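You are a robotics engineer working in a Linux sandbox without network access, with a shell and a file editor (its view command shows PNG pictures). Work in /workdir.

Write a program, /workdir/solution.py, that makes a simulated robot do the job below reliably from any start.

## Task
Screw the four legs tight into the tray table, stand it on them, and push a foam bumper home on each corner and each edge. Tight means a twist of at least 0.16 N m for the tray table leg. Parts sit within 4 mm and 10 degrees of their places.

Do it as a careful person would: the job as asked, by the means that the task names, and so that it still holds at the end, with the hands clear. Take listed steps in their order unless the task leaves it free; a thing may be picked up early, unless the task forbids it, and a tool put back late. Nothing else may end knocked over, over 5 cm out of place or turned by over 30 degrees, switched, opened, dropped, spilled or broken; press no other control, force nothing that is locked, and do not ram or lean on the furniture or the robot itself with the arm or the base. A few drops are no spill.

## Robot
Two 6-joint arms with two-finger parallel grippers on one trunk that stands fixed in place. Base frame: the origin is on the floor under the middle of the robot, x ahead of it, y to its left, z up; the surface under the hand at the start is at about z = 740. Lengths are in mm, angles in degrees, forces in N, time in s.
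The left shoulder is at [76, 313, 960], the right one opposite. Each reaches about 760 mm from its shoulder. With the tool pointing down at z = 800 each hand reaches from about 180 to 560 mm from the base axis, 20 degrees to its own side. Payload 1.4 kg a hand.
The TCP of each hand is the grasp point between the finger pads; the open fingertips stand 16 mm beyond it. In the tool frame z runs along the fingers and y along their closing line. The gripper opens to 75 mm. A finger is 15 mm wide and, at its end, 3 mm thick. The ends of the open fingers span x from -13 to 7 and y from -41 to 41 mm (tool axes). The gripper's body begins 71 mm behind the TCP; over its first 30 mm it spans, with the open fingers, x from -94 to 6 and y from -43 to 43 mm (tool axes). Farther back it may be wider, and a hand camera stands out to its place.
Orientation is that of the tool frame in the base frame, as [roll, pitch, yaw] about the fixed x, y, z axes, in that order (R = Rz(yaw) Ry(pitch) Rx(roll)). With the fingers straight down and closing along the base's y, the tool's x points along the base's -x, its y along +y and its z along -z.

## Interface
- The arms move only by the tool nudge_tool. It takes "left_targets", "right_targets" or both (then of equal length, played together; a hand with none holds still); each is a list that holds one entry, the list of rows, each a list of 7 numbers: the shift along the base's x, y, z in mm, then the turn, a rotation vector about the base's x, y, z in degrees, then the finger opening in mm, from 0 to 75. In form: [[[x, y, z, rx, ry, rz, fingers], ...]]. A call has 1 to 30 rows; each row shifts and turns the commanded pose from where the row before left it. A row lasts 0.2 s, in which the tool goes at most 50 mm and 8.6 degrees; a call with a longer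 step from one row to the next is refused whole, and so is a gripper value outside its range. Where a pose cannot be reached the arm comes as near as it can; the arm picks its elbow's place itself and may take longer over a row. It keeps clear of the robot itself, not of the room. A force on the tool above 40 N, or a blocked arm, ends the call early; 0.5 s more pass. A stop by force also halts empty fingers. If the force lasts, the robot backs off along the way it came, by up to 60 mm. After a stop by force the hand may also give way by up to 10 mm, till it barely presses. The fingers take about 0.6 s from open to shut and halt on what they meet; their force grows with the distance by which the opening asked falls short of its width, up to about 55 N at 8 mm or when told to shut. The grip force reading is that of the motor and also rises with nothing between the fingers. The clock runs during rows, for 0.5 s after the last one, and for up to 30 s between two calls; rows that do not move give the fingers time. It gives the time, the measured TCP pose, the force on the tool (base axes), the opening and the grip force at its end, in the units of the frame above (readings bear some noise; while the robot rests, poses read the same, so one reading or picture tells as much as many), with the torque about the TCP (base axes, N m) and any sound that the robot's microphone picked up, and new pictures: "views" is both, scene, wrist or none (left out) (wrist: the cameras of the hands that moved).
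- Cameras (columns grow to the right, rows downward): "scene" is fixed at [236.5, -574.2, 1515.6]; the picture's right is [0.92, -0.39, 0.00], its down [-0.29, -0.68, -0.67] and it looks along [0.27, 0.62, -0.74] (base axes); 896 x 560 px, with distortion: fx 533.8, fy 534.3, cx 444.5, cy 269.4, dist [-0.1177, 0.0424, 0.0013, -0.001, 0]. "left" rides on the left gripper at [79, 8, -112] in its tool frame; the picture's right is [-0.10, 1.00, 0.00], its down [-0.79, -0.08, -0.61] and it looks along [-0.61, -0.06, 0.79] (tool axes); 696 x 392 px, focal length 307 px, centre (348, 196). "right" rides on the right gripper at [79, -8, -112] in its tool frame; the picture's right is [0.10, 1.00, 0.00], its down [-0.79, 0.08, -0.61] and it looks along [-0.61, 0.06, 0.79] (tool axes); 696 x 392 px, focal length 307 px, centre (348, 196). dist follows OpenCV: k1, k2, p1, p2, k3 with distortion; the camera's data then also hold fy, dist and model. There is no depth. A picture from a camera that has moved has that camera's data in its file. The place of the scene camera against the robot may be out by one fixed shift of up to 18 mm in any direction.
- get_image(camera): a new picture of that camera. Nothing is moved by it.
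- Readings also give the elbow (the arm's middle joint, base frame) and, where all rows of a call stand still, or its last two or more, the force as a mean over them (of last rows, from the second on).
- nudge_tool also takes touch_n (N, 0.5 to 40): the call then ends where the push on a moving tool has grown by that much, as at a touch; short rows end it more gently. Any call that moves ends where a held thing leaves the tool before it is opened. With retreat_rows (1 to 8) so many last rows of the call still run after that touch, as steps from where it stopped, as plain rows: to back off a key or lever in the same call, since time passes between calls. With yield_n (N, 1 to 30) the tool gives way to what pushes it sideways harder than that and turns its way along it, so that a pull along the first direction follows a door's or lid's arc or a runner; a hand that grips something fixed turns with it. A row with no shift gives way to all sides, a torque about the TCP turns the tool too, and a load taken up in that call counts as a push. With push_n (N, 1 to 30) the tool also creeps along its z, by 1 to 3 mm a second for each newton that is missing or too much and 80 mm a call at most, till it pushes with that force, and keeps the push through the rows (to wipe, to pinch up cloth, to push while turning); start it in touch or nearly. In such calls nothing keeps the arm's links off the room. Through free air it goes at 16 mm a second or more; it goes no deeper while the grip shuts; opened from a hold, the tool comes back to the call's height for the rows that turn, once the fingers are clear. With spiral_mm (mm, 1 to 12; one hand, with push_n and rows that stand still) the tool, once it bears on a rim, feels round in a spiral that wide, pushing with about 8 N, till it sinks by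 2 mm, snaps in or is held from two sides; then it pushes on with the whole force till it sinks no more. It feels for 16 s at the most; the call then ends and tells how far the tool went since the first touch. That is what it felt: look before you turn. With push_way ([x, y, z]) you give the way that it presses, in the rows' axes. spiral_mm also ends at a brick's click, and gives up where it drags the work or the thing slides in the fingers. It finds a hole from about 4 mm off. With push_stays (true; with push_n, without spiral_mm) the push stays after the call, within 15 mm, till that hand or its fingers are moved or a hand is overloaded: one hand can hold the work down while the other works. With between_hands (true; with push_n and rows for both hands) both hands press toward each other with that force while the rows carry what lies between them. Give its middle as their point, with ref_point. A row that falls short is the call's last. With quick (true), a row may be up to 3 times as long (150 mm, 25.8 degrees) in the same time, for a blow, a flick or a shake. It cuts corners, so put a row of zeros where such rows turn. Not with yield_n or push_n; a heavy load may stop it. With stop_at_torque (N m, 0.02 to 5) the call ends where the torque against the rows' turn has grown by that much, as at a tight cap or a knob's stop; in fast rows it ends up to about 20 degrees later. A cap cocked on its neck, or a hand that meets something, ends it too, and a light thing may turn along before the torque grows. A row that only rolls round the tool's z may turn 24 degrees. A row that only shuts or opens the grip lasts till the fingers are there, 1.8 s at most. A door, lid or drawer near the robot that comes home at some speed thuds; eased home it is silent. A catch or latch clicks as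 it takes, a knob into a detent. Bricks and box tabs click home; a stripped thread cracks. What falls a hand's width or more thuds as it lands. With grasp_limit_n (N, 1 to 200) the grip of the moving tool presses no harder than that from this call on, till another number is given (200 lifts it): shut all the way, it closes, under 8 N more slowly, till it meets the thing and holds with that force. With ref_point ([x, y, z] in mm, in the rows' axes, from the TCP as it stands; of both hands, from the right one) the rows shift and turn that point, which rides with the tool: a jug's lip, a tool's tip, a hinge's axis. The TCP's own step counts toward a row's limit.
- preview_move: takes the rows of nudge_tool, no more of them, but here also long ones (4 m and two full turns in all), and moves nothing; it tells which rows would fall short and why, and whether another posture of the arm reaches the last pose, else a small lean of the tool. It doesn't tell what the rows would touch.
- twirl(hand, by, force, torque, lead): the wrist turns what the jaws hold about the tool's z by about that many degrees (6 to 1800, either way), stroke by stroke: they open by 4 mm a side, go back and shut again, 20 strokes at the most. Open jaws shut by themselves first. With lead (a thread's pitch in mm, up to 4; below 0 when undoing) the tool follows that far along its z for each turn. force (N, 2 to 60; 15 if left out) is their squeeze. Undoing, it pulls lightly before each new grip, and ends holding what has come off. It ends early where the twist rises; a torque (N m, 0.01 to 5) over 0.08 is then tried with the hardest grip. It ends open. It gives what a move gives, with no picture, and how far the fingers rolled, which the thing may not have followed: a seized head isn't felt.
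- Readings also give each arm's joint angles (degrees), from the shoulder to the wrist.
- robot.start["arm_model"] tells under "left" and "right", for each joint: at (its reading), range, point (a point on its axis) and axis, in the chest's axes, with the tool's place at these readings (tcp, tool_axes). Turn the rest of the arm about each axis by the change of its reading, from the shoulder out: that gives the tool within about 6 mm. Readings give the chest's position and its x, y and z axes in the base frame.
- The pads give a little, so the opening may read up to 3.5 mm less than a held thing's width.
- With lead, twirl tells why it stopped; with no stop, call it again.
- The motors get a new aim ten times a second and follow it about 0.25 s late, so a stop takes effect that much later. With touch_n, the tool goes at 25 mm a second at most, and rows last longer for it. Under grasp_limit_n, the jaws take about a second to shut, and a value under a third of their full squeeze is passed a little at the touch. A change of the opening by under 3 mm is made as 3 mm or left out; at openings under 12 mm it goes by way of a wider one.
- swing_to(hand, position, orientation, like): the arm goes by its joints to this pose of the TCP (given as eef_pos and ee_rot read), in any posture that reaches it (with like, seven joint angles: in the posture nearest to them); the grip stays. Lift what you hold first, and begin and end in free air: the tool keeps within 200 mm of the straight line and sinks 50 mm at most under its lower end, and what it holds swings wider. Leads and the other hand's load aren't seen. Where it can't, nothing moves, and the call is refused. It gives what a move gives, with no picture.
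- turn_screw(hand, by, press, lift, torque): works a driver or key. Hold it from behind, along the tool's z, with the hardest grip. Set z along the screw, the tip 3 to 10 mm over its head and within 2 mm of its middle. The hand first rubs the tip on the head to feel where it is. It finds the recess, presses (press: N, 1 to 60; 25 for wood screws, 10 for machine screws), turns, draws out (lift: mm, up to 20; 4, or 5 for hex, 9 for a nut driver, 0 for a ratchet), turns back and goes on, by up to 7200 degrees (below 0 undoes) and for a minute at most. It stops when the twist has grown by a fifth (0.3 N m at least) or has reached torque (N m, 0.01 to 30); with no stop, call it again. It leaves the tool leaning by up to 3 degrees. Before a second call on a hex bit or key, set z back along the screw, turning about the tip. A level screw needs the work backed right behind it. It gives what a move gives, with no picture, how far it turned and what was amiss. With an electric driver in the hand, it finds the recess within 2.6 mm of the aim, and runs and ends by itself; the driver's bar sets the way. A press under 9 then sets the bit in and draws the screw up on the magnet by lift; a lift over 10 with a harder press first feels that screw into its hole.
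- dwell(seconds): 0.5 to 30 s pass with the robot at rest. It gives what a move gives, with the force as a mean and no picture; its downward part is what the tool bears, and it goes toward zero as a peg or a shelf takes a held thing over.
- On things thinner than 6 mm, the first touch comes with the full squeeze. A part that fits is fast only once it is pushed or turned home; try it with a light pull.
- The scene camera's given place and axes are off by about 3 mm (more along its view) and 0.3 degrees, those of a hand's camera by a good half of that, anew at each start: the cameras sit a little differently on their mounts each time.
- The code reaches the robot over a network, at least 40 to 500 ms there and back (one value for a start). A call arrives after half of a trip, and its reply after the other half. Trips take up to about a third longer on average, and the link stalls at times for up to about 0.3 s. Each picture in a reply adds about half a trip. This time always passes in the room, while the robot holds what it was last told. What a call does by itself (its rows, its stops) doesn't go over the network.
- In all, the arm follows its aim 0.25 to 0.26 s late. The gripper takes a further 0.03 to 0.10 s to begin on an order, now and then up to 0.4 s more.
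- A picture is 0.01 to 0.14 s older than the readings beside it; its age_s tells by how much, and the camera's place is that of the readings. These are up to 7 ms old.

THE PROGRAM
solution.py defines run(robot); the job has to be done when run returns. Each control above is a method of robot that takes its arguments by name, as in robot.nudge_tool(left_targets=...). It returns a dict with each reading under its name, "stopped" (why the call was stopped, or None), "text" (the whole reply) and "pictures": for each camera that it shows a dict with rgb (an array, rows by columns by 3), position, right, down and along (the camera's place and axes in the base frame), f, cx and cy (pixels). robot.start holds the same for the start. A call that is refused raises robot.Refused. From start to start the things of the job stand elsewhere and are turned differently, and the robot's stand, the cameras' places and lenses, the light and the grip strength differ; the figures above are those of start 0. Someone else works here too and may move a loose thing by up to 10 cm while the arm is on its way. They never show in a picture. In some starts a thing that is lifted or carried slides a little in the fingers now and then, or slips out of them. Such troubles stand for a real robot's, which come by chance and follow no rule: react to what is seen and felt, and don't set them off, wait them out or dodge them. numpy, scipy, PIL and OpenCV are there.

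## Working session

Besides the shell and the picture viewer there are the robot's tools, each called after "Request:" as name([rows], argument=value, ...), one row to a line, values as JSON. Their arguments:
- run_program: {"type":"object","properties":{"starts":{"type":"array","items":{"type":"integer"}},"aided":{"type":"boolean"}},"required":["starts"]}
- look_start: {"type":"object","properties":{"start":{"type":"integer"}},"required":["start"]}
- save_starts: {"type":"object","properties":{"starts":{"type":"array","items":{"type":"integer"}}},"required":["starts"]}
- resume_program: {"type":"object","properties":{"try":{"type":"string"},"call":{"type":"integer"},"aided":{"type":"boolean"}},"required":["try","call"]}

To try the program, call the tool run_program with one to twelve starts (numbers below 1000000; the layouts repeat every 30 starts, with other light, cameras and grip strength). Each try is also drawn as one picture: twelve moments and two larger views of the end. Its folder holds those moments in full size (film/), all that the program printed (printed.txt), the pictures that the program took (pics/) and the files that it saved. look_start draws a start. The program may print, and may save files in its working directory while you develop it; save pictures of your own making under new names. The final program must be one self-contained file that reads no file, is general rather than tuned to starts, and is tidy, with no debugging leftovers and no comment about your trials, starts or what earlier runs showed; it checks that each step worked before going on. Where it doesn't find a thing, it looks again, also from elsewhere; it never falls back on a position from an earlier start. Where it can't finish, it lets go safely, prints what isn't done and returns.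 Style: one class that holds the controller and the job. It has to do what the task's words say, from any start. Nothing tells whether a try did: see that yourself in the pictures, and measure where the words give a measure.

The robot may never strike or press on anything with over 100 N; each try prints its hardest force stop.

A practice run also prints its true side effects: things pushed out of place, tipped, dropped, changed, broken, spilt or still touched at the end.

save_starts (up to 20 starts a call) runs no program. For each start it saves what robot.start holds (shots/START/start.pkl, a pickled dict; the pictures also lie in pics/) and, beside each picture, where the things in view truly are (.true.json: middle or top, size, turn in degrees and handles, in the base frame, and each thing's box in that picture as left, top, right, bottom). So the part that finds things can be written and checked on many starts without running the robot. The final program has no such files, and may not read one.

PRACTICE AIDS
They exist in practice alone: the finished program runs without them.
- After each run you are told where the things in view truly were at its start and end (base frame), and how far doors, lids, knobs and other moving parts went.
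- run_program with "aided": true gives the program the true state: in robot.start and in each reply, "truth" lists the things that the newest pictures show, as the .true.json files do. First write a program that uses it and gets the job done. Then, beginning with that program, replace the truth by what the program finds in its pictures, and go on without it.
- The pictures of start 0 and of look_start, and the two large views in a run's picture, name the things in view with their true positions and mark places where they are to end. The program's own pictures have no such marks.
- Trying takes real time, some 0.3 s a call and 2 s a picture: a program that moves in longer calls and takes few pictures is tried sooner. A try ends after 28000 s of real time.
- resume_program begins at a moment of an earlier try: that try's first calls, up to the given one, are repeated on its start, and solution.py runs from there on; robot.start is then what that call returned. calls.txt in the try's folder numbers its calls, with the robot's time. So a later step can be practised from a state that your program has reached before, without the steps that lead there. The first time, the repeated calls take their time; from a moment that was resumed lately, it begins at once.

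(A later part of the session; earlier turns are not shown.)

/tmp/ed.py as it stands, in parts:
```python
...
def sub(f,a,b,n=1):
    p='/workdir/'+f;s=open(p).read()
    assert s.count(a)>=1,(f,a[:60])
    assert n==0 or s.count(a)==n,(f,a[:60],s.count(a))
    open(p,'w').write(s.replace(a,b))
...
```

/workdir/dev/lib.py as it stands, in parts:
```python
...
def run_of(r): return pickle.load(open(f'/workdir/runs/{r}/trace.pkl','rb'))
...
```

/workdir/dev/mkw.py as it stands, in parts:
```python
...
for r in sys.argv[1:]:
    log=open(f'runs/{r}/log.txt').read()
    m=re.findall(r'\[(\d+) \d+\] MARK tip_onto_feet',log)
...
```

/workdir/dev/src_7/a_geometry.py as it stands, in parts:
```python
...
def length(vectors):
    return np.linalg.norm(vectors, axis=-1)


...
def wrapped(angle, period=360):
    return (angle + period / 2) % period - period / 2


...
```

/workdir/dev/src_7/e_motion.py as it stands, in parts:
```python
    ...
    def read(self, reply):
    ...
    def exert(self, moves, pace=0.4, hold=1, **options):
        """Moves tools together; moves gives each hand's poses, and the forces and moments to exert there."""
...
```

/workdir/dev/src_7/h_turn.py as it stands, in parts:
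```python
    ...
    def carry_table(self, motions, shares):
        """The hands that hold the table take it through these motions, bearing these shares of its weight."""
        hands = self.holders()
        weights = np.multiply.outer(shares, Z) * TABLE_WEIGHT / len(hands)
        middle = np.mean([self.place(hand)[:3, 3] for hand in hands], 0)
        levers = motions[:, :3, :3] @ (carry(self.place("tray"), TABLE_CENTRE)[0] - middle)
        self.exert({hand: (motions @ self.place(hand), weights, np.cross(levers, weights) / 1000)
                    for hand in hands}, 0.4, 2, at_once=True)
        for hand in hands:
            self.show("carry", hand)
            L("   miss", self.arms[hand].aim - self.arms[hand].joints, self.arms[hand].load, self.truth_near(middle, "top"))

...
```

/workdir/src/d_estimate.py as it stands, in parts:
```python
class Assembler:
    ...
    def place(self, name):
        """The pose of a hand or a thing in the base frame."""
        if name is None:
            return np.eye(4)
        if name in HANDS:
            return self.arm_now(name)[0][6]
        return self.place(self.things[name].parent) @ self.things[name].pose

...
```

```bash
cd /workdir; grep -n "def plan_both_hands" -A42 src/g_legs.py | cut -d- -f2- ; grep -h -A1 "carry left" runs/06[0-4]_start*/log.txt | grep miss | cut -c1-120 | head -5
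```

```text
220:    def plan_both_hands(self, parts, ways, costs, motions):
        """The best ways, one for each hand, on which the hands hold two parts of the table and keep apart."""
        options = []
        for hand, name in zip(HANDS, parts):
            others = [part for part in self.table_parts() if part != name]
            totals = self.feasible(hand, ways[hand], costs[hand], LEG_OPENING, [name], 3, carried=(others, motions))
            best = np.argsort(totals)[:min(24, np.isfinite(totals).sum())]
            if not len(best):
                return None
            spheres = self.spheres_at(hand, self.joints_for(hand, ways[hand][best]), LEG_OPENING)
            options.append((best, totals[best], spheres[..., SPARSE, :]))
        (left, left_costs, left_spheres), (right, right_costs, right_spheres) = options
        gaps = between(left_spheres[:, None], right_spheres[None]).min(-1)
        totals = np.where(gaps > ARM_GAP + 6, left_costs[:, None] + right_costs + 80 / np.maximum(gaps, 1), np.inf)
        i, j = np.unravel_index(np.argmin(totals), totals.shape)
        if not np.isfinite(totals[i, j]):
            return None
        return SimpleNamespace(parts=parts, motions=motions, cost=totals[i, j],
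                               ways={"left": ways["left"][left[i]], "right": ways["right"][right[j]]})

    def take_table(self, plan, squeeze):
        """Each hand grips a leg or a stud; the first two poses of its way lead in to the grasp."""
        grasps = {hand: inverse(self.place(name)) @ plan.ways[hand][1] for hand, name in zip(HANDS, plan.parts)}
        for hand, name in zip(HANDS, plan.parts):
            self.reach(hand, name, grasps[hand], LEG_OPENING, inverse(plan.ways[hand][1]) @ plan.ways[hand][0])
            self.clasp(hand, name, 29 if name in LEGS else 8, squeeze)

    def shift_tray(self):
        """Slides the tray by two legs or studs to where the free studs are in reach and it lies across."""
        tray, board = self.place("tray"), self.place("board")
        taken = [self.things[name].seat for name in LEGS]
        skew = wrapped(90 - heading(tray[:3, 0]), 180)
        turns = np.r_[skew * np.array([0, 0.33, 0.67, 1]), skew - 16, skew + 16, skew - 180 * np.sign(skew)]
        x, y, turn = grid(np.arange(max(board[0, 3] - 130, 330), 440, 15), board[1, 3] + np.arange(-120, 121, 15), turns)
        share = np.linspace(0, 1, 7)
        motions = (shift(np.outer(x - tray[0, 3], share), np.outer(y - tray[1, 3], share), 0) @ shift(*tray[:3, 3])
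                   @ spin(2, np.outer(turn, share)) @ shift(*-tray[:3, 3]))
        free = [index for index in range(4) if index not in taken]
        beyond = self.reachable_studs(shift(8, 0, 0) @ motions[:, -1])[1][:, free]
        rim = np.concatenate([block(np.linspace(-153, 153, 14), (-103, 103), [6]),
                              block((-153, 153), np.linspace(-103, 103, 10), [6])])
        rim = placed_spheres(motions[:, 1:] @ tray, np.c_[rim, np.full(len(rim), 12)])
        gaps = self.gap_from([name for name in self.things if name not in self.table_parts()], rim).min(-1)
[283 932]    miss [-0.3  0.2  0.1 -0.6  0.  -0.2] [ 0.  -1.  -1.2 -4.7 -1.   0. ] ([434.0, 59.0, 871.0], 87.0, 65)
[285 936]    miss [-0.2  0.3  0.2 -0.5  0.1  0.1] [0. 0. 0. 0. 0. 0.] ([430.0, 59.0, 854.0], 87.0, 63)
[267 802]    miss [-0.4 -0.   0.3 -0.5 -0.  -0.3] [ 0.  -1.2 -1.3 -5.6 -0.4  0. ] ([487.0, 112.0, 875.0], 87.0, 66)
[269 805]    miss [-0.3  0.1  0.3 -0.9 -0.   0.7] [0. 0. 0. 0. 0. 0.] ([482.0, 112.0, 855.0], 87.0, 64)
[288 849]    miss [ 0.5  0.   0.3 -0.3 -0.1 -0.1] [ 0.  -0.4 -0.4 -1.  -2.4  0.3] ([420.0, 120.0, 896.0], 89.0, 159)
```

```bash
cd /workdir; python3 - <<'E'
exec(open('/workdir/dev/ed.py').read())
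sub('src/h_turn.py','''        self.exert({hand: (motions @ self.place(hand), weights, np.cross(levers, weights) / 1000)
                    for hand in hands}, 0.4, 2, at_once=True)
''','''        moves = {hand: (motions @ self.place(hand), weights, np.cross(levers, weights) / 1000) for hand in hands}
        stopped = self.exert(moves, 0.4, 2, at_once=True, may_stop=True)
        if stopped and any(length((moves[hand][0][-1] - self.place(hand))[:3, 3]) > 35 for hand in hands):
            raise RuntimeError(f"the table was held up on its way: {stopped}")
''')
E
grep -n -B14 -A6 "STOPPED" runs/064_start30/log.txt | cut -c1-200 | head -50; sed -n 1,135p src/g_legs.py
```

```text
117-[97 302]   look left innov 1.8 0.46 
118-[97 302] MARK stand_up leg 3 left
119-[97 302]   plan leg 3 left 4.1 slant 47 at [-0.1  3.9 16.1] to [437.8 123.8 824.2] [0. 0. 1.]
120-[97 302] MARK pick_up left leg 3 30
121-[99 307]   look left innov 2.1 0.29 try:40/0.00/0.15
122-[101 310]   grip left 0 -> 29.4 54.4
123-[102 312] MARK set_down left
124-[104 318]   look left innov 1.8 0.22 le3:223/0.92/0.88 le3(array([-0.1, -0.2,  4. ]), 56.0, 1)
125-[106 322] MARK set_on_stud left leg 3 2
126-[106 322] MARK pick_up left leg 3 29
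127-[110 333]   look left innov 1.9 0.35 
128-[112 337]   grip left 0 -> 28.2 54.2
129-[115 343]   look left innov 1.1 0.14 le3:238/0.93/0.87 le3(array([-0.3, -1.5,  2.2]), 108.0, 0)
130-[116 345]   bore [ 1.7 -0.2 15.5] ([396.0, 177.0, 839.0], 108.0, 0)
131:[117 347] STOPPED stopped in row 7 (left hand): the held thing left the tool; the commanded pose is now the measured one
132-[119 349] SOUND heard: thud
133-[119 349] FAILED set_on_stud a move was stopped: stopped in row 7 (left hand): the held thing left the tool; the commanded pose is now the measured one
134-[119 349] MISHAP a move was stopped: stopped in row 7 (left hand): the held thing left the tool; the commanded pose is now the measured one ['next_step', 'next_leg_step', 'set_on_stud', 'drive']
135-[119 349] MARK let_go 
136-[121 351] MARK find leg 3
137-[123 354]   look left innov 1.0 0.16 co1:159/0.14/0.19! co2:183/0.82/0.45
    # -------------------------------------------------------------------------------------- legs

    def leg_grasps(self, name):
        """Grasps across a leg from all sides but below, in its frame, with their costs."""
        turns = spin(2, self.random.uniform(0, 360, 8000)) @ spin(1, self.random.uniform(0, 360, 8000))
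        poses = self.place(name) @ turns
        turns = turns[(poses[:, 2, 2] < -0.3) & (np.abs(poses[:, 2, 1]) < 0.7)].repeat(8, 0)
        along = self.random.uniform(-52, 52, len(turns))
        grasps = shift(0, 0, along) @ turns
        depth = self.off_the_ground(name, grasps, GRASP_OPENING)
        behind = (LEG_HALF + along * np.sign(turns[:, 2, 2])) * np.abs(turns[:, 2, 2]) - depth
        costs = depth / 8 + 4 * (self.place(name) @ turns)[:, 2, 1] ** 2 + (along / 52) ** 4
        keep = (depth < 12) & (behind < 50)
        return (grasps @ shift(0, 0, -depth))[keep], costs[keep]

    def top_grasp(self, hand, name):
        """The best grasp from above on the foot of a standing leg, or None."""
        grasps = shift(0, 0, LEG_HALF - TOP_GRIP) @ pointing_down(np.arange(0, 360, 7.5))
        costs = self.feasible(hand, (self.place(name) @ grasps)[:, None] @ WITHDRAWING, 0, LEG_OPENING, [name])
        return grasps[np.argmin(costs)] if np.isfinite(costs.min()) else None

    def stand_up(self, name, hand):
        """Stands a leg on its bored end near this hand, or lays it so that this can be done next.

        Spots from which it could fall or roll over the near edge are shunned.
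        """
        grasps, costs = self.leg_grasps(name)
        turns, brink = spin(2, np.arange(0, 360, 15)), self.place("board")[0, 3] - BOARD_HALF[0]
        moves = self.moves[name] = self.moves[name] + 1
        spots = self.resting_places(name, shift(0, 0, [LEG_HALF]), 28 if moves < 3 else 18)
        distance = length((spots[:, :3, 3] - BASE[hand])[:, :2])
        spots, distance = (part[(distance > 260) & (distance < 480)] for part in (spots, distance))
        wishes = np.maximum(distance - 430, 0) / 30 + np.maximum(brink + 150 - spots[:, 0, 3], 0) / 50
        plan = self.plan_move(name, HANDS, grasps, costs + 3 * grasps[:, 2, 2] + 3, GRASP_OPENING,
                              (spots[:, None] @ turns).reshape(-1, 4, 4), wishes.repeat(len(turns)))
        if plan is None or plan.cost > 6 + 3 * moves:
            lying = self.resting_places(name, turns @ shift(0, 0, 15) @ spin(1, 90.9), 14)
            outward = (lying[:, :3, 3] - BASE["left"]) * [1, 1, 0]
            runway = (lying[:, 0, 3] - brink) / np.maximum(np.abs(lying[:, 1, 2]), 0.1)
            wishes = (3 * (1 + (unit(outward) * lying[:, :3, 2]).sum(1)) + np.abs(length(outward) - 430) / 60
                      + np.maximum(260 - runway, 0) / 30)
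            rolled = (lying[:, None] @ turns).reshape(-1, 4, 4)
            laying = self.plan_move(name, HANDS, grasps, costs, GRASP_OPENING, rolled, wishes.repeat(len(turns)))
            if plan is None or laying and laying.cost + 1 + 3 * moves < plan.cost:
                plan = laying
        if plan is None:
            return False
        self.pick_up(plan.hand, name, plan.grasp, GRASP_OPENING, 30)
        self.set_down(plan.hand, plan.target, GRASP_OPENING)
        return True

    def rake(self, name):
        """Rolls a leg that lies out of reach toward the robot, under the flat of a finger.

        The fingertip must not slide off the leg's near side, which would squirt it away.  So where
        the board's edge may stop the leg, the stroke is no longer than the finger's overhang.
        """
        leg, room, plans = self.place(name), self.clearance(self.spheres_of([name]), [name], floor=False), []
        turn, lean, roll, overhang, along = grid(np.arange(-40, 41, 10), (50, 55, 60), (-90, 90),
                                                 (15, 25, 35, 45, 55, 65), (-20, 0, 20))
        for hand in HANDS:
            away = unit(np.cross(leg[:3, 2], Z))
            away *= np.sign(away @ (leg[:3, 3] - BASE[hand]))
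            tips = leg[:3, 3] + np.outer(along, leg[:3, 2]) + np.outer(overhang, away) + 40 * Z
            poses = shift(*tips.T) @ pointing_down(heading(away) + turn, lean) @ spin(2, roll) @ shift(0, 0, -16)
            for _ in range(6):
                poses = shift(0, 0, -gap_to_kind("leg", inverse(leg) @ poses, 0)) @ poses
            ends = placed_spheres(shift(*-np.outer(overhang, away).T) @ leg, SHAPES["leg"].spheres)
            is_level = self.floor(ends).max(1) <= self.ground(leg[None, :3, 3])
            rolled = np.where(is_level, overhang, overhang / 2 - 4)
            stroke = np.outer(2 * rolled, 0.09 * Z - away)
            ways = np.stack([shift(*share * stroke.T) @ shift(0, 0, up) @ poses for share, up in
                             ((0, 30), (0, 10), (0, 0), (0, 0), (0.5, 0), (1, 0), (1.1, 25))], 1)
            ends = placed_spheres(shift(*-np.outer(rolled, away).T) @ leg, SHAPES["leg"].spheres)
            costs = (turn / 25) ** 2 + np.abs(along) / 20 - rolled / 5
            costs[self.clearance(ends, [name], floor=False) < min(8, room)] = np.inf
            costs = self.feasible(hand, ways, costs, 0, [name])
            plans.append((costs.min(), hand, ways[np.argmin(costs)], rolled[np.argmin(costs)] * away))
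        cost, hand, way, rolled = min(plans, key=lambda plan: plan[0])
        if not np.isfinite(cost):
            return False
        self.arms[hand].opening = 0.0
        self.travel(hand, self.joints_for(hand, way[0]), hold=2)
        self.look(hand)
        self.exert({hand: (way[1:], np.outer([0, 0, 1, 1, 1, 0], -2 * Z))}, 0.25, least=np.array([1, 1, 3, 1, 1, 3]))
        self.things[name].pose = shift(*-rolled) @ leg
        self.loosen(name, (12, 5, 3, 0, 0, 5))
        return True

    def stud(self, index):
        return carry(self.place("tray"), STUDS)[index]

    def over_stud(self, hand, index, height, rolls):
        """Tool poses that point down at a stud from this height, at these rolls about it."""
        stud = self.stud(index)
        return shift(*stud + height * Z) @ pointing_down(heading(stud - BASE[hand]) + rolls)

    def bore(self, name, index):
        """Where the bored end of a leg is, as seen from the foot of a stud."""
        return (self.place(name) @ shift(0, 0, -LEG_HALF))[:3, 3] - self.stud(index)

    def set_on_stud(self, hand, name, index):
        """Takes a standing leg by its foot and taps it down on a stud till it slips over."""
        def lowered_to(height):
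            poses = self.holding(hand, shift(*self.stud(index)) @ shift(0, 0, LEG_HALF + np.asarray(height)))
            turn = heading(self.stud(index) - BASE[hand]) + 70 - heading(-poses[..., :3, 0])
            return shift(*self.stud(index)) @ spin(2, turn) @ shift(*-self.stud(index)) @ poses

        self.pick_up(hand, name, self.top_grasp(hand, name), LEG_OPENING, 29)
        self.travel(hand, self.joints_for(hand, lowered_to(34)), hold=2)
        rings = [(0, 4), (1.4, 6), (2.7, 10)]
        for rings in (rings[:2], rings):
            self.check_hold(hand)
            correction, way = np.zeros(3), lowered_to([36, 36, 27, 18, 8.5])
            for spot in (radius * spin(2, 360 * i / count)[:3, 0] for radius, count in rings for i in range(count)):
                path = self.joints_for(hand, shift(*spot + correction) @ way)
                path[:, 4:], path[:2, 0] = self.arms[hand].aim[4:], path[:2, 0] + [-1.2, -0.6]
                self.drive({hand: path}, 0.22, 1, {hand: 0})
                miss = self.bore(name, index)
                if miss[2] < 12.5:
                    self.glide(hand, shift(0, 0, 1 - miss[2]) @ self.place(hand), 0.2, 1)
                    if self.bore(name, index)[2] < 10:
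                        self.seat(name, index, shift(*STUDS[index] + (LEG_HALF + 5) * Z))
                        self.things[name].turned = 0
                        return
                correction[:2] += 0.8 * np.clip(spot - miss, -6, 6)[:2]
            self.glide(hand, lowered_to(28), 0.3)
        raise RuntimeError(f"the {name} didn't find its stud")

    def seat(self, name, index, pose, spread=(0.3, 0.3, 1.5, 0.3, 0.3, 0.3)):
        """From now on a part has this pose on the tray."""
        self.put(name, self.place("tray") @ pose, np.zeros(6))
        thing = self.things[name]
        thing.pose, thing.parent, thing.seat = pose, "tray", index
        self.loosen(name, spread)
```

```bash
cd /workdir; export OMP_NUM_THREADS=1 OPENBLAS_NUM_THREADS=1; cat > /tmp/a.py <<'E'
exec(open('/workdir/dev/lib.py').read())
d=run_of('064_start30')
for c in d['calls']:
    if 112<=c['n']<=121:
        k=c['call'][1];print(c['n'],c['time'],c['call'][0],{a:(len(b[0]) if 'targets' in a else b) for a,b in k.items() if a not in('position','orientation','like')},c['left_eef_pos'],c['left_grip_width'],c['left_ft_force'])
        if c['n'] in(116,117): print(np.cumsum(np.array(k['left_targets'][0])[:,:3],0).T)
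        print('    ',[(t['centre'],t['yaw'],t['tilt']) for t in c.get('truth') or [] if 'leg' in t['name'] or 'board' in t['name'] or 'top' in t['name']])
E
python3 /tmp/a.py; grep -l "held thing left" runs/0[456]*/log.txt | wc -l; ls -d runs/0[456]* | wc -l;  grep -h -A3 "held thing left the tool; the commanded pose is now the measured one$" runs/0[456]*/log.txt | grep -E "FAILED" | cut -d' ' -f4 | sort | uniq -c; grep -h "MISHAP.*held thing left" runs/0[456]*/log.txt | sed 's/.*\[/[/' | sort | uniq -c
```

```text
112 336.9 nudge_tool {'left_targets': 1, 'grasp_limit_n': 200} [441.3, 122.0, 867.3] 28.2 [-1.3, -0.9, 2.7]
     [([458.0, 58.0, 760.0], -91.0, 0), ([553.0, 462.0, 761.0], -27.0, 91), ([754.0, 419.0, 756.0], -5.0, 91), ([389.0, -57.0, 825.0], 54.0, 0), ([441.0, 123.0, 823.0], 59.0, 0), ([460.0, 60.0, 743.0], -90.0, 0)]
113 338.8 nudge_tool {'left_targets': 6} [439.9, 123.0, 897.6] 28.2 [-0.7, 0.8, -1.5]
     [([458.0, 58.0, 760.0], -91.0, 0), ([553.0, 462.0, 761.0], -27.0, 91), ([754.0, 419.0, 756.0], -5.0, 91), ([389.0, -57.0, 825.0], 54.0, 0), ([440.0, 124.0, 852.0], 59.0, 1), ([460.0, 60.0, 743.0], -90.0, 0)]
114 342.0 nudge_tool {'left_targets': 12} [392.1, 176.2, 900.9] 28.2 [2.5, -0.9, 0.3]
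     [([458.0, 58.0, 760.0], -91.0, 0), ([553.0, 462.0, 761.0], -27.0, 91), ([754.0, 419.0, 756.0], -5.0, 91), ([389.0, -57.0, 825.0], 54.0, 0), ([392.0, 178.0, 856.0], 108.0, 0), ([460.0, 60.0, 743.0], -90.0, 0)]
115 342.9 nudge_tool {'left_targets': 1, 'views': 'wrist'} [392.1, 176.2, 900.9] 28.2 [2.3, -0.9, -0.7]
     [([458.0, 58.0, 760.0], -91.0, 0), ([553.0, 462.0, 761.0], -27.0, 91), ([754.0, 419.0, 756.0], -5.0, 91), ([389.0, -57.0, 825.0], 54.0, 0), ([392.0, 178.0, 856.0], 108.0, 0), ([460.0, 60.0, 743.0], -90.0, 0)]
116 345.3 nudge_tool {'left_targets': 8} [395.7, 175.7, 882.8] 28.2 [1.2, 0.1, 5.5]
[[ -3.3  -0.1   3.2   4.    3.2   1.3  -1.1  -2.3]
 [ -6.8  -8.7  -1.1   0.1   0.3   0.8   1.4   1.7]
 [ -8.   -7.8 -20.1 -26.9 -33.7 -39.1 -41.6 -41.5]]
     [([458.0, 58.0, 760.0], -91.0, 0), ([553.0, 462.0, 761.0], -27.0, 91), ([754.0, 419.0, 756.0], -5.0, 91), ([389.0, -57.0, 825.0], 54.0, 0), ([396.0, 177.0, 839.0], 108.0, 0), ([460.0, 60.0, 743.0], -90.0, 0)]
117 347.3 nudge_tool {'left_targets': 11} [395.5, 173.9, 897.2] 0.0 [-0.1, 0.2, 0.6]
[[  2.   -0.6  -2.5  -3.1   3.5   4.    4.9   4.1   2.2  -0.2  -1.4]
 [ -6.   -6.8  -8.3 -10.1  -6.5  -2.6  -1.3  -1.2  -0.7  -0.1   0.2]
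 [ 24.3  30.   37.1  44.2  49.1  21.8  14.9   8.    2.6  -0.    0.1]]
     [([458.0, 58.0, 760.0], -91.0, 0), ([553.0, 462.0, 761.0], -27.0, 91), ([754.0, 419.0, 756.0], -5.0, 91), ([389.0, -57.0, 825.0], 54.0, 0), ([289.0, 179.0, 762.0], -60.0, 100), ([460.0, 60.0, 743.0], -90.0, 0)]
118 348.1 swing_to {'hand': 'left'} [395.9, 173.5, 897.5] 0.0 [-0.8, 0.7, -0.2]
     [([458.0, 58.0, 760.0], -91.0, 0), ([553.0, 462.0, 761.0], -27.0, 91), ([754.0, 419.0, 756.0], -5.0, 91), ([389.0, -57.0, 825.0], 54.0, 0), ([188.0, 297.0, 464.0], 98.0, 140), ([460.0, 60.0, 743.0], -90.0, 0)]
119 349.0 swing_to {'hand': 'right'} [395.9, 173.5, 897.5] 0.0 [-0.1, 0.2, 0.6]
     [([458.0, 58.0, 760.0], -91.0, 0), ([553.0, 462.0, 761.0], -27.0, 91), ([754.0, 419.0, 756.0], -5.0, 91), ([389.0, -57.0, 825.0], 54.0, 0), ([169.0, 363.0, 22.0], 138.0, 85), ([460.0, 60.0, 743.0], -90.0, 0)]
120 349.8 swing_to {'hand': 'right'} [395.9, 173.5, 897.5] 0.0 [-0.5, -0.2, 0.0]
     [([458.0, 58.0, 760.0], -91.0, 0), ([553.0, 462.0, 761.0], -27.0, 91), ([754.0, 419.0, 756.0], -5.0, 91), ([389.0, -57.0, 825.0], 54.0, 0), ([169.0, 365.0, 16.0], 125.0, 91), ([460.0, 60.0, 743.0], -90.0, 0)]
121 350.7 swing_to {'hand': 'left'} [395.8, 173.4, 897.5] 0.0 [-0.4, 0.6, 0.1]
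     [([458.0, 58.0, 760.0], -91.0, 0), ([553.0, 462.0, 761.0], -27.0, 91), ([754.0, 419.0, 756.0], -5.0, 91), ([389.0, -57.0, 825.0], 54.0, 0), ([169.0, 365.0, 16.0], 125.0, 91), ([460.0, 60.0, 743.0], -90.0, 0)]
23
89
      1 drag
      1 find
     10 pick_up
      7 push_home
     11 set_down
      3 set_on_stud
      1 shift_tray
     21 stand_up
      3 tip_onto_edge
      1 tip_onto_feet
      1 ['look_at', 'travel', 'park', 'follow', 'drive']
      1 ['next_leg_step', 'set_on_stud', 'travel', 'follow', 'drive']
     10 ['next_leg_step', 'stand_up', 'pick_up', 'glide', 'drive']
      1 ['next_leg_step', 'stand_up', 'set_down', 'travel', 'drive']
      7 ['next_step', 'next_bumper_step', 'push_home', 'glide', 'drive']
      2 ['next_step', 'next_leg_step', 'set_on_stud', 'drive']
      3 ['next_step', 'tip_onto_edge', 'carry_table', 'exert', 'drive']
      1 ['next_step', 'tip_onto_feet', 'carry_table', 'exert', 'drive']
     10 ['stand_up', 'set_down', 'travel', 'follow', 'drive']
      1 ['take_table', 'clasp', 'release', 'glide', 'drive']
```

```bash
cd /workdir; cat src/i_bumpers.py
```

```text
    # ----------------------------------------------------------------------------------- bumpers

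    def upright(self, name):
        """The half turn, if one is needed, that gives a bumper's frame an upward z axis."""
        return np.eye(4) if self.place(name)[2, 2] > 0 else FLIPPED[self.things[name].kind]

    def seat_frame(self, kind, index):
        return self.place("tray") @ SEATS[kind][index]

    def free_seats(self, kind):
        taken = [thing.seat for thing in self.things.values() if thing.kind == kind]
        return [index for index in range(len(SEATS[kind])) if index not in taken]

    def wrist_load(self, hand, poses, forces):
        """The readings at these poses, and the commands that exert these forces there."""
        joints = self.joints_for(hand, poses)
        frames = chain(hand, joints)
        return joints, joints + torques(frames, frames[..., 6, :3, 3], forces) / STIFFNESS

    def seat_costs(self, hand, kind, index, ignore):
        """For each grasp on a bumper, how awkward it is to bring it onto the rim at this place."""
        entries = ENTRIES[kind]
        ways = self.seat_frame(kind, index) @ entries.poses[:, [0, 1, -2, -1]] @ entries.grasp[:, None]
        ways = np.concatenate([ways, ways[:, -1:] @ WITHDRAWING[1]], 1)
        return self.feasible(hand, ways, entries.cost, 34, ignore, 0.3, 200)

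    def pick_costs(self, hand, name, costs=0):
        """Adds to the cost of each grasp that of picking the bumper up with it."""
        grasps = self.place(name) @ self.upright(name) @ ENTRIES[self.things[name].kind].grasp
        return self.feasible(hand, grasps[:, None] @ WITHDRAWING, costs, FOAM_OPENING, [name], 1.5, 200)

    def plan_hold(self, hand, name, way, push, watched):
        """Where the other hand best presses on the table against a push at the end of a way, or None."""
        other, table, count = OTHER[hand], self.place("tray"), 4000
        spots = carry(table, self.random.uniform((-120, -75, -6), (120, 75, -6), (count, 3)))
        yaw, lean, side, roll = self.random.uniform((-10, -25, -35, -110), (10, 50, 35, 110), (count, 4)).T
        poses = (shift(*spots.T) @ pointing_down(heading(spots - BASE[other]) + yaw, lean, side)
                 @ spin(2, roll) @ shift(-2, 0, -16))
        if self.arms[other].held:
            poses[0], spots[0] = self.place(other), carry(self.place(other), np.array([[2, 0, 16]]))[0]
        force, borne = -HOLD_DOWN * Z - COUNTER * push * [1, 1, 0], TABLE_WEIGHT + HOLD_DOWN - push[2]
        spots, pushed = spots - table[:3, 3], way[-1, :3, 3] - table[:3, 3]
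        centre = (HOLD_DOWN * spots - push[2] * pushed + (1 - COUNTER) * push * (TABLE_HEIGHT - BOARD_TOP)) / borne
        room = (STUDS[0, :2] - np.abs(centre @ table[:3, :2])).min(1)
        turning = (np.cross(pushed - centre, push) + np.cross(spots - centre, force))[:, 2]
        joints, commands = self.wrist_load(other, poses, force)
        costs = ((turning / borne / 25) ** 2 + 20 / np.maximum(room, 1)
                 + (length((commands - joints)[:, 3:]) / 14) ** 2)
        costs -= 3 * self.in_sight(other, poses @ self.arms[other].lens, watched, 0).mean(1)
        costs[(room < 5) | (slack(commands) < 0) | (poses[:, 2, 2] > -0.7) | (gap_to_self(other, commands) < 0)] = np.inf
        costs[0] -= 2.5 * bool(self.arms[other].held)
        costs = self.feasible(other, poses[:, None] @ WITHDRAWING, costs, 0, ["tray", name], enough=300)
        best = np.argsort(costs)[:min(300, np.isfinite(costs).sum())]
        if not len(best):
            return None
        own, pushing = self.wrist_load(hand, way, push)
        gaps = between(self.spheres_at(other, joints[best], 0)[:, SPARSE],
                       self.spheres_at(hand, own, 34)[:, SPARSE].reshape(-1, 4))
        for bearing, share, first in ((0.4, 0, 0), (0.4, 0.35, 0), (0.8, 0.7, -1), (1.1, 1.2, -1)):
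            gaps = np.minimum(gaps, between(
                arm_spheres(chain(other, (joints + bearing * (commands - joints))[best]), 0)[:, SPARSE],
                arm_spheres(chain(hand, (own + share * (pushing - own))[first:]), 34)[:, SPARSE].reshape(-1, 4)))
        costs = np.where(gaps > ARM_GAP, costs[best] + 100 / np.maximum(gaps, 1), np.inf)
        return inverse(table) @ poses[best[np.argmin(costs)]] if np.isfinite(costs.min()) else None

    def plan_fitting(self, names, index):
        """The bumper, hand, entry and hold on the table with which this place is best filled, or None.

        An entry that leaves no room for the push or the hold makes those that are like it less attractive.
        """
        kind, options = self.things[names[0]].kind, []
        entries = ENTRIES[kind]
        for hand in HANDS:
            at_seat = self.seat_costs(hand, kind, index, names)
            options += [(name, hand, self.pick_costs(hand, name, at_seat)) for name in names if at_seat.min() < np.inf]
        for _ in range(14 * bool(options)):
            name, hand, costs = min(options, key=lambda option: option[2].min())
            i = np.argmin(costs)
            if not np.isfinite(costs[i]):
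                break
            entry = SimpleNamespace(**{key: values[i] for key, values in vars(entries).items()})
            way = self.seat_frame(kind, index) @ entry.poses[[0, 1, -1]] @ entry.grasp
            push = self.plan_push(name, index, entry.poses[-1], push_lines(kind, entry.poses[-1])[-1], [hand], way)
            if push:
                return SimpleNamespace(name=name, index=index, hand=hand, entry=entry, hold=push.hold, cost=costs[i])
            unlikeness = length(difference(entries.poses[:, -1] @ entries.grasp, entry.poses[-1] @ entry.grasp))
            for costs in (option[2] for option in options if option[1] == hand):
                costs += np.where(unlikeness < 1, np.inf, 2 * np.exp(-(unlikeness / 30) ** 2))
        return None

    def plan_push(self, name, index, lying, line, hands=HANDS, earlier=np.zeros((0, 4, 4))):
        """The hand, its pose on a bumper that lies like this from its place, and the hold; or None."""
        kind, options = self.things[name].kind, []
        seat, (touches, overhangs, costs) = self.seat_frame(kind, index), TOUCHES[kind]
        touches, slants = line.face @ touches, np.tan(np.maximum(overhangs - 12, 0) * RAD)
        pushes = min(line.most, PUSHES[1]) * ((seat @ line.goal)[:3, :3] @ line.inward - np.outer(slants, Z))
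        ways = seat @ np.array([lying @ shift(*up * Z - 8 * line.inward) for up in (35, 0)] + [line.goal]) @ touches[:, None]
        for hand in hands:
            joints, commands = self.wrist_load(hand, ways[:, -1], pushes)
            totals = costs + (length(commands - joints) / 25) ** 2 + np.maximum(-slack(commands), 0) / 2
            totals[(slack(commands) < -8) | (gap_to_self(hand, commands) < 0)] = np.inf
            totals = self.feasible(hand, ways, totals, PUSH_OPENING[kind], [name]) + 2 * bool(self.arms[hand].held)
            options += [(totals[i], hand, i) for i in np.argsort(totals)[:4] if np.isfinite(totals[i])]
        samples = SHAPES[kind].samples[::20, 0]
        on_rim = samples[np.argsort(-carry(lying, samples) @ INWARD[kind] - 0.3 * length(samples))[:12]]
        for cost, hand, i in sorted(options):
            hold = self.plan_hold(hand, name, np.concatenate([earlier, ways[i]]), pushes[i], carry(seat @ lying, on_rim))
            if hold is not None:
                return SimpleNamespace(hand=hand, touch=touches[i], slant=slants[i], hold=hold, cost=cost, line=line)
        return None

    def places_on_top(self, name):
        """Poses in which a bumper could lie upright on the standing table."""
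        table, kind = self.place("tray") @ spin(0, 180), SHAPES[self.things[name].kind]
        x, y, yaw = self.random.uniform((-130, -80, 0), (130, 80, 360), (3000, 3)).T
        poses = shift(x, y, TRAY_HALF[2] + FOAM_HALF) @ spin(2, yaw)
        spheres = placed_spheres(poses, kind.spheres)
        poses = table @ poses[(np.abs(spheres[..., :2]) < TRAY_HALF[:2] - FOAM_LIP - 22).all((1, 2))][:300]
        others = [other for other in BUMPERS if other != name and self.things[other].seat is None]
        return poses if not len(poses) else poses[self.gap_from(others, placed_spheres(poses, kind.spheres)) > 25]

    def plan_passing(self, name, index):
        """How to lay a bumper on the table top so that it can be taken to this place from there, or None."""
        kind, poses, upright = self.things[name].kind, self.places_on_top(name), self.upright(name)
        grasps, wishes = ENTRIES[kind].grasp, np.full(len(poses), np.inf)
        for hand in HANDS if len(poses) else ():
            at_seat = self.seat_costs(hand, kind, index, [name])
            best = np.argsort(at_seat)[:min(12, np.isfinite(at_seat).sum())]
            if len(best):
                picks = (poses[:, None] @ grasps[best]).reshape(-1, 1, 4, 4) @ WITHDRAWING
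                totals = self.rate(hand, picks)[1].reshape(len(poses), -1) + at_seat[best]
                wishes = np.minimum(wishes, np.sort(totals)[:, :3].mean(1))
        fine, (grasps, costs) = np.isfinite(wishes), leaning_grasps(kind)
        return self.plan_move(name, HANDS, upright @ grasps, costs, FOAM_OPENING, poses[fine] @ upright,
                              2 * wishes[fine])

    def hold_table(self, hand, pose):
        """Presses the shut fingers on the table top."""
        arm = self.arms[hand]
        if arm.held and length(difference(self.place("tray") @ pose, self.place(hand))) > 4:
            self.release(hand, 0)
        poses = self.place("tray") @ pose @ shift(0, 0, np.array([-40, -25, -12, -4, 0, 0]))
        if not arm.held:
            arm.opening = 0.0
            self.travel(hand, self.joints_for(hand, poses[0]), 0, ARM_GAP + 10)
            self.exert({hand: (poses[1:], np.outer([0, 0, 0, 0, -STEADYING], Z))}, 0.5, may_stop=True,
                       least=np.array([1, 1, 1, 1, 2]))
            arm.held = "tray"
            self.loosen("tray", (1, 1, 0, 0, 0, 0.4))
        elif not arm.load.any():
            self.exert({hand: (self.place(hand)[None], -STEADYING * Z)}, 0.5, may_stop=True)
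        if abs(tip_height(self.place(hand), 0) - self.place("tray")[2, 3] - TRAY_HALF[2]) > 9:
            raise RuntimeError(f"the {hand} hand didn't come down on the table")

    def lying(self, name, index):
        """A bumper's upright pose in the frame of one of its places."""
        return inverse(self.seat_frame(self.things[name].kind, index)) @ self.place(name) @ self.upright(name)

    def watch_bumper(self, hand, index):
        """Looks at the bumper in the hand from both hands; tells how it lies from its place."""
        name, (own, other) = self.arms[hand].held, self.pictures(hand, OTHER[hand])
        if self.arms[hand].width < 3:
            raise RuntimeError(f"the {name} slipped out of the fingers")
        self.loosen(name, (1, 0.5, 1, 1, 1.5, 1), self.place(hand))
        self.loosen("tray", (1.5, 1.5, 0, 0, 0, 0.6))
        self.absorb(own)
        before, found = self.snapshot(), self.absorb(other).get(name)
        if found and found.pixels > 100 and found.worst < 0.6:
            self.restore(before)
            self.try_heights(name, [other, own])
        L("   off", difference(self.lying(name, index), np.eye(4)), self.true_lying(name, index), self.arms[hand].width)
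        return self.lying(name, index)

    def try_heights(self, name, views):
        """A hand's own camera judges the height of what it holds badly; one that suits the views far better is taken."""
        before, results = self.snapshot(), []
        rising = (adjoint(shift(*-self.place(name)[:3, 3])) @ (self.twist(name) - self.twist("tray")))[2]
        for up in (0, -5, -10, 5):
            self.restore(before)
            self.correct(up * self.cov @ rising / (rising @ self.cov @ rising))
            merit = sum(self.merit(self.absorb(view), [name] + self.table_parts()) for view in views)
            results.append((merit - 250 * bool(up), self.snapshot()))
        L("   heights", [round(r[0]) for r in results])
        self.restore(max(results, key=lambda result: result[0])[1])

    def fit_bumper(self, plan):
        """Picks a bumper up and brings it to its place, while the other hand steadies the table."""
        hand, upright = plan.hand, self.upright(plan.name)
        self.pick_up(hand, plan.name, upright @ plan.entry.grasp, FOAM_OPENING, FOAM_WIDTH, 12)
        start = self.seat_frame(self.things[plan.name].kind, plan.index) @ plan.entry.poses[0] @ upright
        self.travel(hand, self.joints_for(hand, self.holding(hand, start)))
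        self.hold_table(OTHER[hand], plan.hold)
        self.watch_bumper(hand, plan.index)
        self.work_onto_rim(plan)

    def work_onto_rim(self, plan):
        """Works the slot of the bumper in the hand onto the rim, far enough for it to stay there."""
        name, index, hand, entry = plan.name, plan.index, plan.hand, plan.entry
        kind, upright, inward = self.things[name].kind, self.upright(name), unit(entry.forces[3] * [1, 1, 0])
        correction = np.zeros(3)

        def way():
            return self.holding(hand, self.seat_frame(kind, index) @ shift(*correction) @ entry.poses @ upright)

        def hover():
            """Close to the rim, foam that the fingers have squashed springs back and can be gripped hard."""
            toward = self.seat_frame(kind, index)[:3, :3] @ INWARD[kind] - 0.4 * Z
            for share in (1, 1.4, 1.8):
                dip = share * (self.arms[hand].width < 26) * (3 if name in CORNERS else 11)
                self.glide(hand, shift(*np.outer(toward, [0, dip, dip, 0])) @ way()[1], 0.35, least=2.5)
                if self.arms[hand].width > 26:
                    self.grip(hand, 0, grasp_limit_n=45)
                    return self.watch_bumper(hand, index)
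                self.watch_bumper(hand, index)

        def enter(first, effort):
            """Goes through the entry from this step on; tells how far out and how high the lip then is."""
            seat, tools = self.seat_frame(kind, index), way()[first:]
            forces = effort * entry.forces[first:] @ seat[:3, :3].T
            levers = carry(seat @ entry.poses[first:], entry.lip[None])[:, 0] - tools[:, :3, 3]
            self.exert({hand: (tools, forces, np.cross(levers, forces) / 1000)}, 0.25, 2, least=4)
            self.show("entered", hand)
            self.worked = name, self.spheres_of([name])
            wanted, found = carry(np.array([entry.poses[-1], self.watch_bumper(hand, index)]), entry.lip[None])[:, 0]
            L("   miss", found - wanted)
            return (wanted - found) @ inward, found[2] - wanted[2]

        for depth in (5, 7, 9, 9):
            hover()
            self.mark("entry")
            short, high = enter(1, 1)
            if 5 < short < 14 and abs(high) < 9:
                short, high = enter(5, 1.6)
            if -8 < short < (depth if name in EDGES else 10) and abs(high) < 9:
                self.lay_on_rim(name, index, self.lying(name, index))
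                self.relax(hand)
                return self.release(hand, 36)
            if high < -1:
                correction += 3.5 * inward + 1.5 * Z if short > 0 else 5 * Z
            else:
                correction -= 2 * Z + inward * (high > 6)
            self.glide(hand, shift(*-22 * self.seat_frame(kind, index)[:3, :3] @ inward) @ self.place(hand))
        self.things[name].is_clear = name in CORNERS
        raise RuntimeError(f"the {name} didn't go onto the rim")

    def lay_on_rim(self, name, index, lying):
        """Takes a bumper to lie level on the rim, shifted and turned like this from its place."""
        self.seat(name, index, SEATS[self.things[name].kind][index] @ shift(*lying[:2, 3], 0)
                  @ spin(2, heading(lying[:3, 0])) @ self.upright(name), (3, 3, 0.3, 0.7, 0.7, 3 if name in CORNERS else 1.5))

    def watch_rim(self, hand, name, guesses):
        """Looks at a bumper on the rim, trying several guesses of how it lies; tells whether one held."""
        index, view, before, results = self.things[name].seat, self.pictures(hand)[0], self.snapshot(), []

        def attempt(lying):
            self.restore(before)
            self.lay_on_rim(name, index, lying)
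            support = self.absorb(view)
            results.append((self.is_seen(name, support), self.merit(support, self.table_parts()), self.snapshot()))
            return name in support and support[name].share > 0.88 and support[name].worst > 0.7

        def best():
            is_seen, _, state = max(results, key=lambda result: result[:2])
            self.restore(state)
            return is_seen

        any(attempt(lying) for lying in guesses)
        if best() and name in EDGES:
            for lying in shift(np.array([-8, 8]), 0, 0) @ self.lying(name, index):
                attempt(lying)
        best()
        L("   rim", [(int(r[0]), round(r[1])) for r in results], difference(self.lying(name, index), np.eye(4)), self.true_lying(name, index))
        return best()

    def push_home(self, name):
        """Brings one hand behind a bumper that is on the rim and the other onto the table, and pushes."""
        kind, index, upright = self.things[name].kind, self.things[name].seat, self.upright(name)
        lying = self.lying(name, index)
        self.pushes[name] += 1
        lines = push_lines(kind, lying, self.pushes[name] % 2 == 0)
        plans = (self.plan_push(name, index, start, line) for start in (lying, np.eye(4)) for line in lines)
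        plan = next(filter(None, plans), None)
        if plan is None:
            raise RuntimeError(f"the {name} can't be pushed from anywhere")
        hand, other = plan.hand, OTHER[plan.hand]

        def behind(back, up=0):
            return self.place(name) @ upright @ shift(*up * Z - back * plan.line.inward) @ plan.touch

        if self.arms[hand].held:
            self.release(hand, 0)
        self.hold_table(other, plan.hold)
        self.arms[hand].opening = PUSH_OPENING[kind]
        self.travel(hand, self.joints_for(hand, behind(8, 35)), hold=2)
        if not self.watch_rim(hand, name, [self.lying(name, index) @ spin(2, turn) for turn in (0, -6, 6)]):
            self.find_on_rim(hand, name)
            self.travel(hand, self.joints_for(hand, behind(8, 35)))
        self.glide(hand, behind(8))
        self.settle(hand, behind(8), (4, 4, 2.5, 3, 3, 3), 1)
        lying, snaps = self.lying(name, index), self.heard["snap"]
        felt = self.push(name, plan, [behind(2), behind(0)])
        if self.heard["snap"] > snaps:
            self.seat(name, index, SEATS[kind][index] @ shift(*INWARD[kind]) @ upright, np.full(6, 0.25))
            self.done.add(name)
            if name in self.doubted:
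                self.done.update(near for near in self.doubted if self.things[near].seat is not None)
                self.doubted = []
            self.look(hand)
            for like in BUMPERS:
                if self.things[like].kind == kind:
                    self.firmness[like] = min(self.firmness[name], 2)
        else:
            guesses = sorted([*bumper_stops(kind), lying, plan.line.goal],
                             key=lambda stop: length((stop[:3, 3] - felt) * (INWARD[kind] > 0)))
            if not self.watch_rim(hand, name, guesses):
                self.find_on_rim(hand, name)
            self.firmness[name] += self.is_home(name)
            if self.firmness[name] > len(PUSHES):
                self.done.add(name)
        if name in self.done:
            self.release(other, 0)

    def push(self, name, plan, approach):
        """Pushes on a bumper while the other hand bears against it; tells where the fingers felt it to end up.

        The bumper is first slid along lightly, since a force that meets nothing swings the fingers up.
        The force then grows, at first with a lift that frees an edge bumper if it binds.
        """
        kind, index, hand, line = self.things[name].kind, self.things[name].seat, plan.hand, plan.line
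        seat, other = self.seat_frame(kind, index), OTHER[hand]
        sliding = push_lines(kind, self.lying(name, index))[0].sliding if name in CORNERS else line.sliding
        shares, lifts, rows = np.transpose([(0, 0, 1), (0.05, 0, 1), (0.13, 0, 5), (0.18, 0, 1), (0.45, 0.2, 3),
                                            (1, -0.1, 4), (1, -0.1, 2), (0, 0, 5), (0, 0, 1)])
        first = 4 if name in EDGES else 5
        ways = np.array([sliding] * first + [line.goal[:3, :3] @ line.inward] * (9 - first)) @ seat[:3, :3].T
        force = min(PUSHES[min(self.firmness[name], len(PUSHES) - 1)], line.most)
        pushes = force * shares[:, None] * (ways + np.outer(np.minimum(lifts, name in EDGES) - plan.slant, Z))
        bearing = -COUNTER * pushes * [1, 1, 0] - np.outer(STEADYING + shares * (HOLD_DOWN - STEADYING), Z)
        self.worked = name, self.spheres_of([name])
        self.exert({hand: (np.array(approach + [seat @ line.goal @ plan.touch] * 7), pushes),
                    other: (np.array([self.place(other)] * 9), bearing)}, 0.7, at_once=True, may_stop=True, least=rows)
        self.show(f"pushed {pushes[[2, 5]].ravel()}", hand)
        felt = (inverse(seat) @ self.place(hand) @ inverse(plan.touch))[:3, 3]
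        self.loosen("tray", (3, 3, 0, 0, 0, 1.2))
        self.draw_back(hand, shift(*25 * Z - 10 * ways[-1]) @ self.place(hand), 2)
        return felt

    def heed_pops(self):
        """A pop means that a bumper beside the last one has come loose: they are pushed till one of them snaps."""
        if self.heard.pop("pop", 0) and self.worked:
            last, spheres = self.worked
            gaps = {name: between(spheres, self.spheres_of([name])) for name in BUMPERS if name in self.done - {last}}
            self.doubted = [name for name in sorted(gaps, key=gaps.get) if gaps[name] < 40]
            self.done.difference_update(self.doubted)

    def find_on_rim(self, hand, name):
        """Takes a better look at a bumper that should be on the rim of a table that may have slid."""
        kind, index = self.things[name].kind, self.things[name].seat
        lying = self.lying(name, index)
        for away in (200, 280):
            self.loosen("tray", (5, 5, 0, 0, 0, 2))
            self.look_at(carry(self.place(name), SHAPES[kind].probes[:14]), [name, "tray"], [hand], away=away,
                         facing=Z, unlike=self.camera(hand)[:3, 3])
            if not self.is_known("tray"):
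                raise RuntimeError("the table has slid away")
            if self.watch_rim(hand, name, [lying, *bumper_stops(kind)]):
                return
        self.put(name, self.place(name), np.ones(6))
        self.things[name].lost = True
        raise RuntimeError(f"the {name} has come off the rim")

    def is_home(self, name):
        """Whether both ends of each of a bumper's slots lie down on the rim."""
        kind, lying = self.things[name].kind, self.lying(name, self.things[name].seat)
        ends = block((-1, 1), [0], [0]) * SHAPES[kind].solids[0].half[0]
        return ((carry(lying, ends) - ends)[:, INWARD[kind] > 0]).min() > -2.2

    def next_bumper_step(self):
        """Fits the next bumper, corners first and far places first, or lays it where it can be taken from."""
        for name in self.doubted + BUMPERS:
            if self.things[name].seat is not None and name not in self.done:
                return self.push_home(name)
        for kind in SEATS:
            names = [name for name in BUMPERS if self.things[name].kind == kind]
            loose = [name for name in names if self.things[name].seat is None and self.is_known(name)]
            places = sorted(self.free_seats(kind), key=lambda index: -self.seat_frame(kind, index)[0, 3]) if loose else []
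            for index in places:
                plan = self.plan_fitting(loose, index)
                if plan:
                    return self.fit_bumper(plan)
            for index in places:
                for name in loose:
                    plan = self.plan_passing(name, index)
                    if plan:
                        self.pick_up(plan.hand, name, plan.grasp, FOAM_OPENING, FOAM_WIDTH, 10)
                        return self.set_down(plan.hand, plan.target, FOAM_OPENING)
        for name in BUMPERS:
            self.things[name].lost |= self.things[name].seat is None
        raise RuntimeError("no bumper can be brought to its place")
```

```bash
cd /workdir; export OMP_NUM_THREADS=1 OPENBLAS_NUM_THREADS=1; cat > dev/tp.py <<'E'
"""true moves of the table and board during a run"""
exec(open('/workdir/dev/lib.py').read())
for r in sys.argv[1:]:
    d=run_of(r);last={};log=open(f'runs/{r}/log.txt').read().split('\n')
    marks=[(int(l[1:].split()[0]),l.split('MARK ')[1].replace(' bumper','')) for l in log if 'MARK' in l]
    print('==',r)
    for c in d['calls']:
        for t in c.get('truth') or []:
            k='T' if 'top' in t['name'] and t['tilt']>175 else 'B' if 'board' in t['name'] else None
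            if k:
                v=np.r_[t['centre'][:2],wrapped(t['yaw']-90,180)]
                if k not in last or np.abs(v-last[k]).max()>(5 if k=='T' else 3):
                    last[k]=v;print(' ',c['n'],k,v.astype(int),([m for n,m in marks if n<c['n']] or [''])[-1][:34])
E
python3 dev/tp.py 064_start37 064_start42 064_start43 064_start31 064_start33 064_start49
```

```text
== 064_start37
  1 B [410 -40   0] 
  319 T [377 -34  -1] tip_onto_feet 
  420 T [339  -5  -3] push_home corner 1
  420 B [379 -15  -1] push_home corner 1
== 064_start42
  1 B [460 110   0] 
  371 T [389 121  -2] tip_onto_feet 
  574 T [383 133   4] entry
  576 T [393 154   2] entry
  581 T [376 157   9] entry
  583 T [347 159  20] entry
  660 T [334 164  27] entry
  663 T [340 164  27] entry
  670 T [331 165  27] push_home long 2
  675 T [341 164  27] push_home long 2
== 064_start43
  1 B [410 -40   0] 
  325 T [377 -35  -1] tip_onto_feet 
  423 T [366 -40  -5] entry
  522 T [358 -43  -9] push_home long 1
== 064_start31
  1 B [460  10   0] 
  264 T [371  36   2] tip_onto_feet 
  414 T [371  30   0] entry
  428 T [367  22  -4] entry
  589 T [375  21  -7] entry
== 064_start33
  1 B [460 -90   0] 
  348 T [378 -84   0] tip_onto_feet 
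  485 T [378 -91  -4] entry
  496 T [371 -87  -7] push_home long 1
== 064_start49
  1 B [510 -90   0] 
  379 T [430 -72   1] tip_onto_feet 
```

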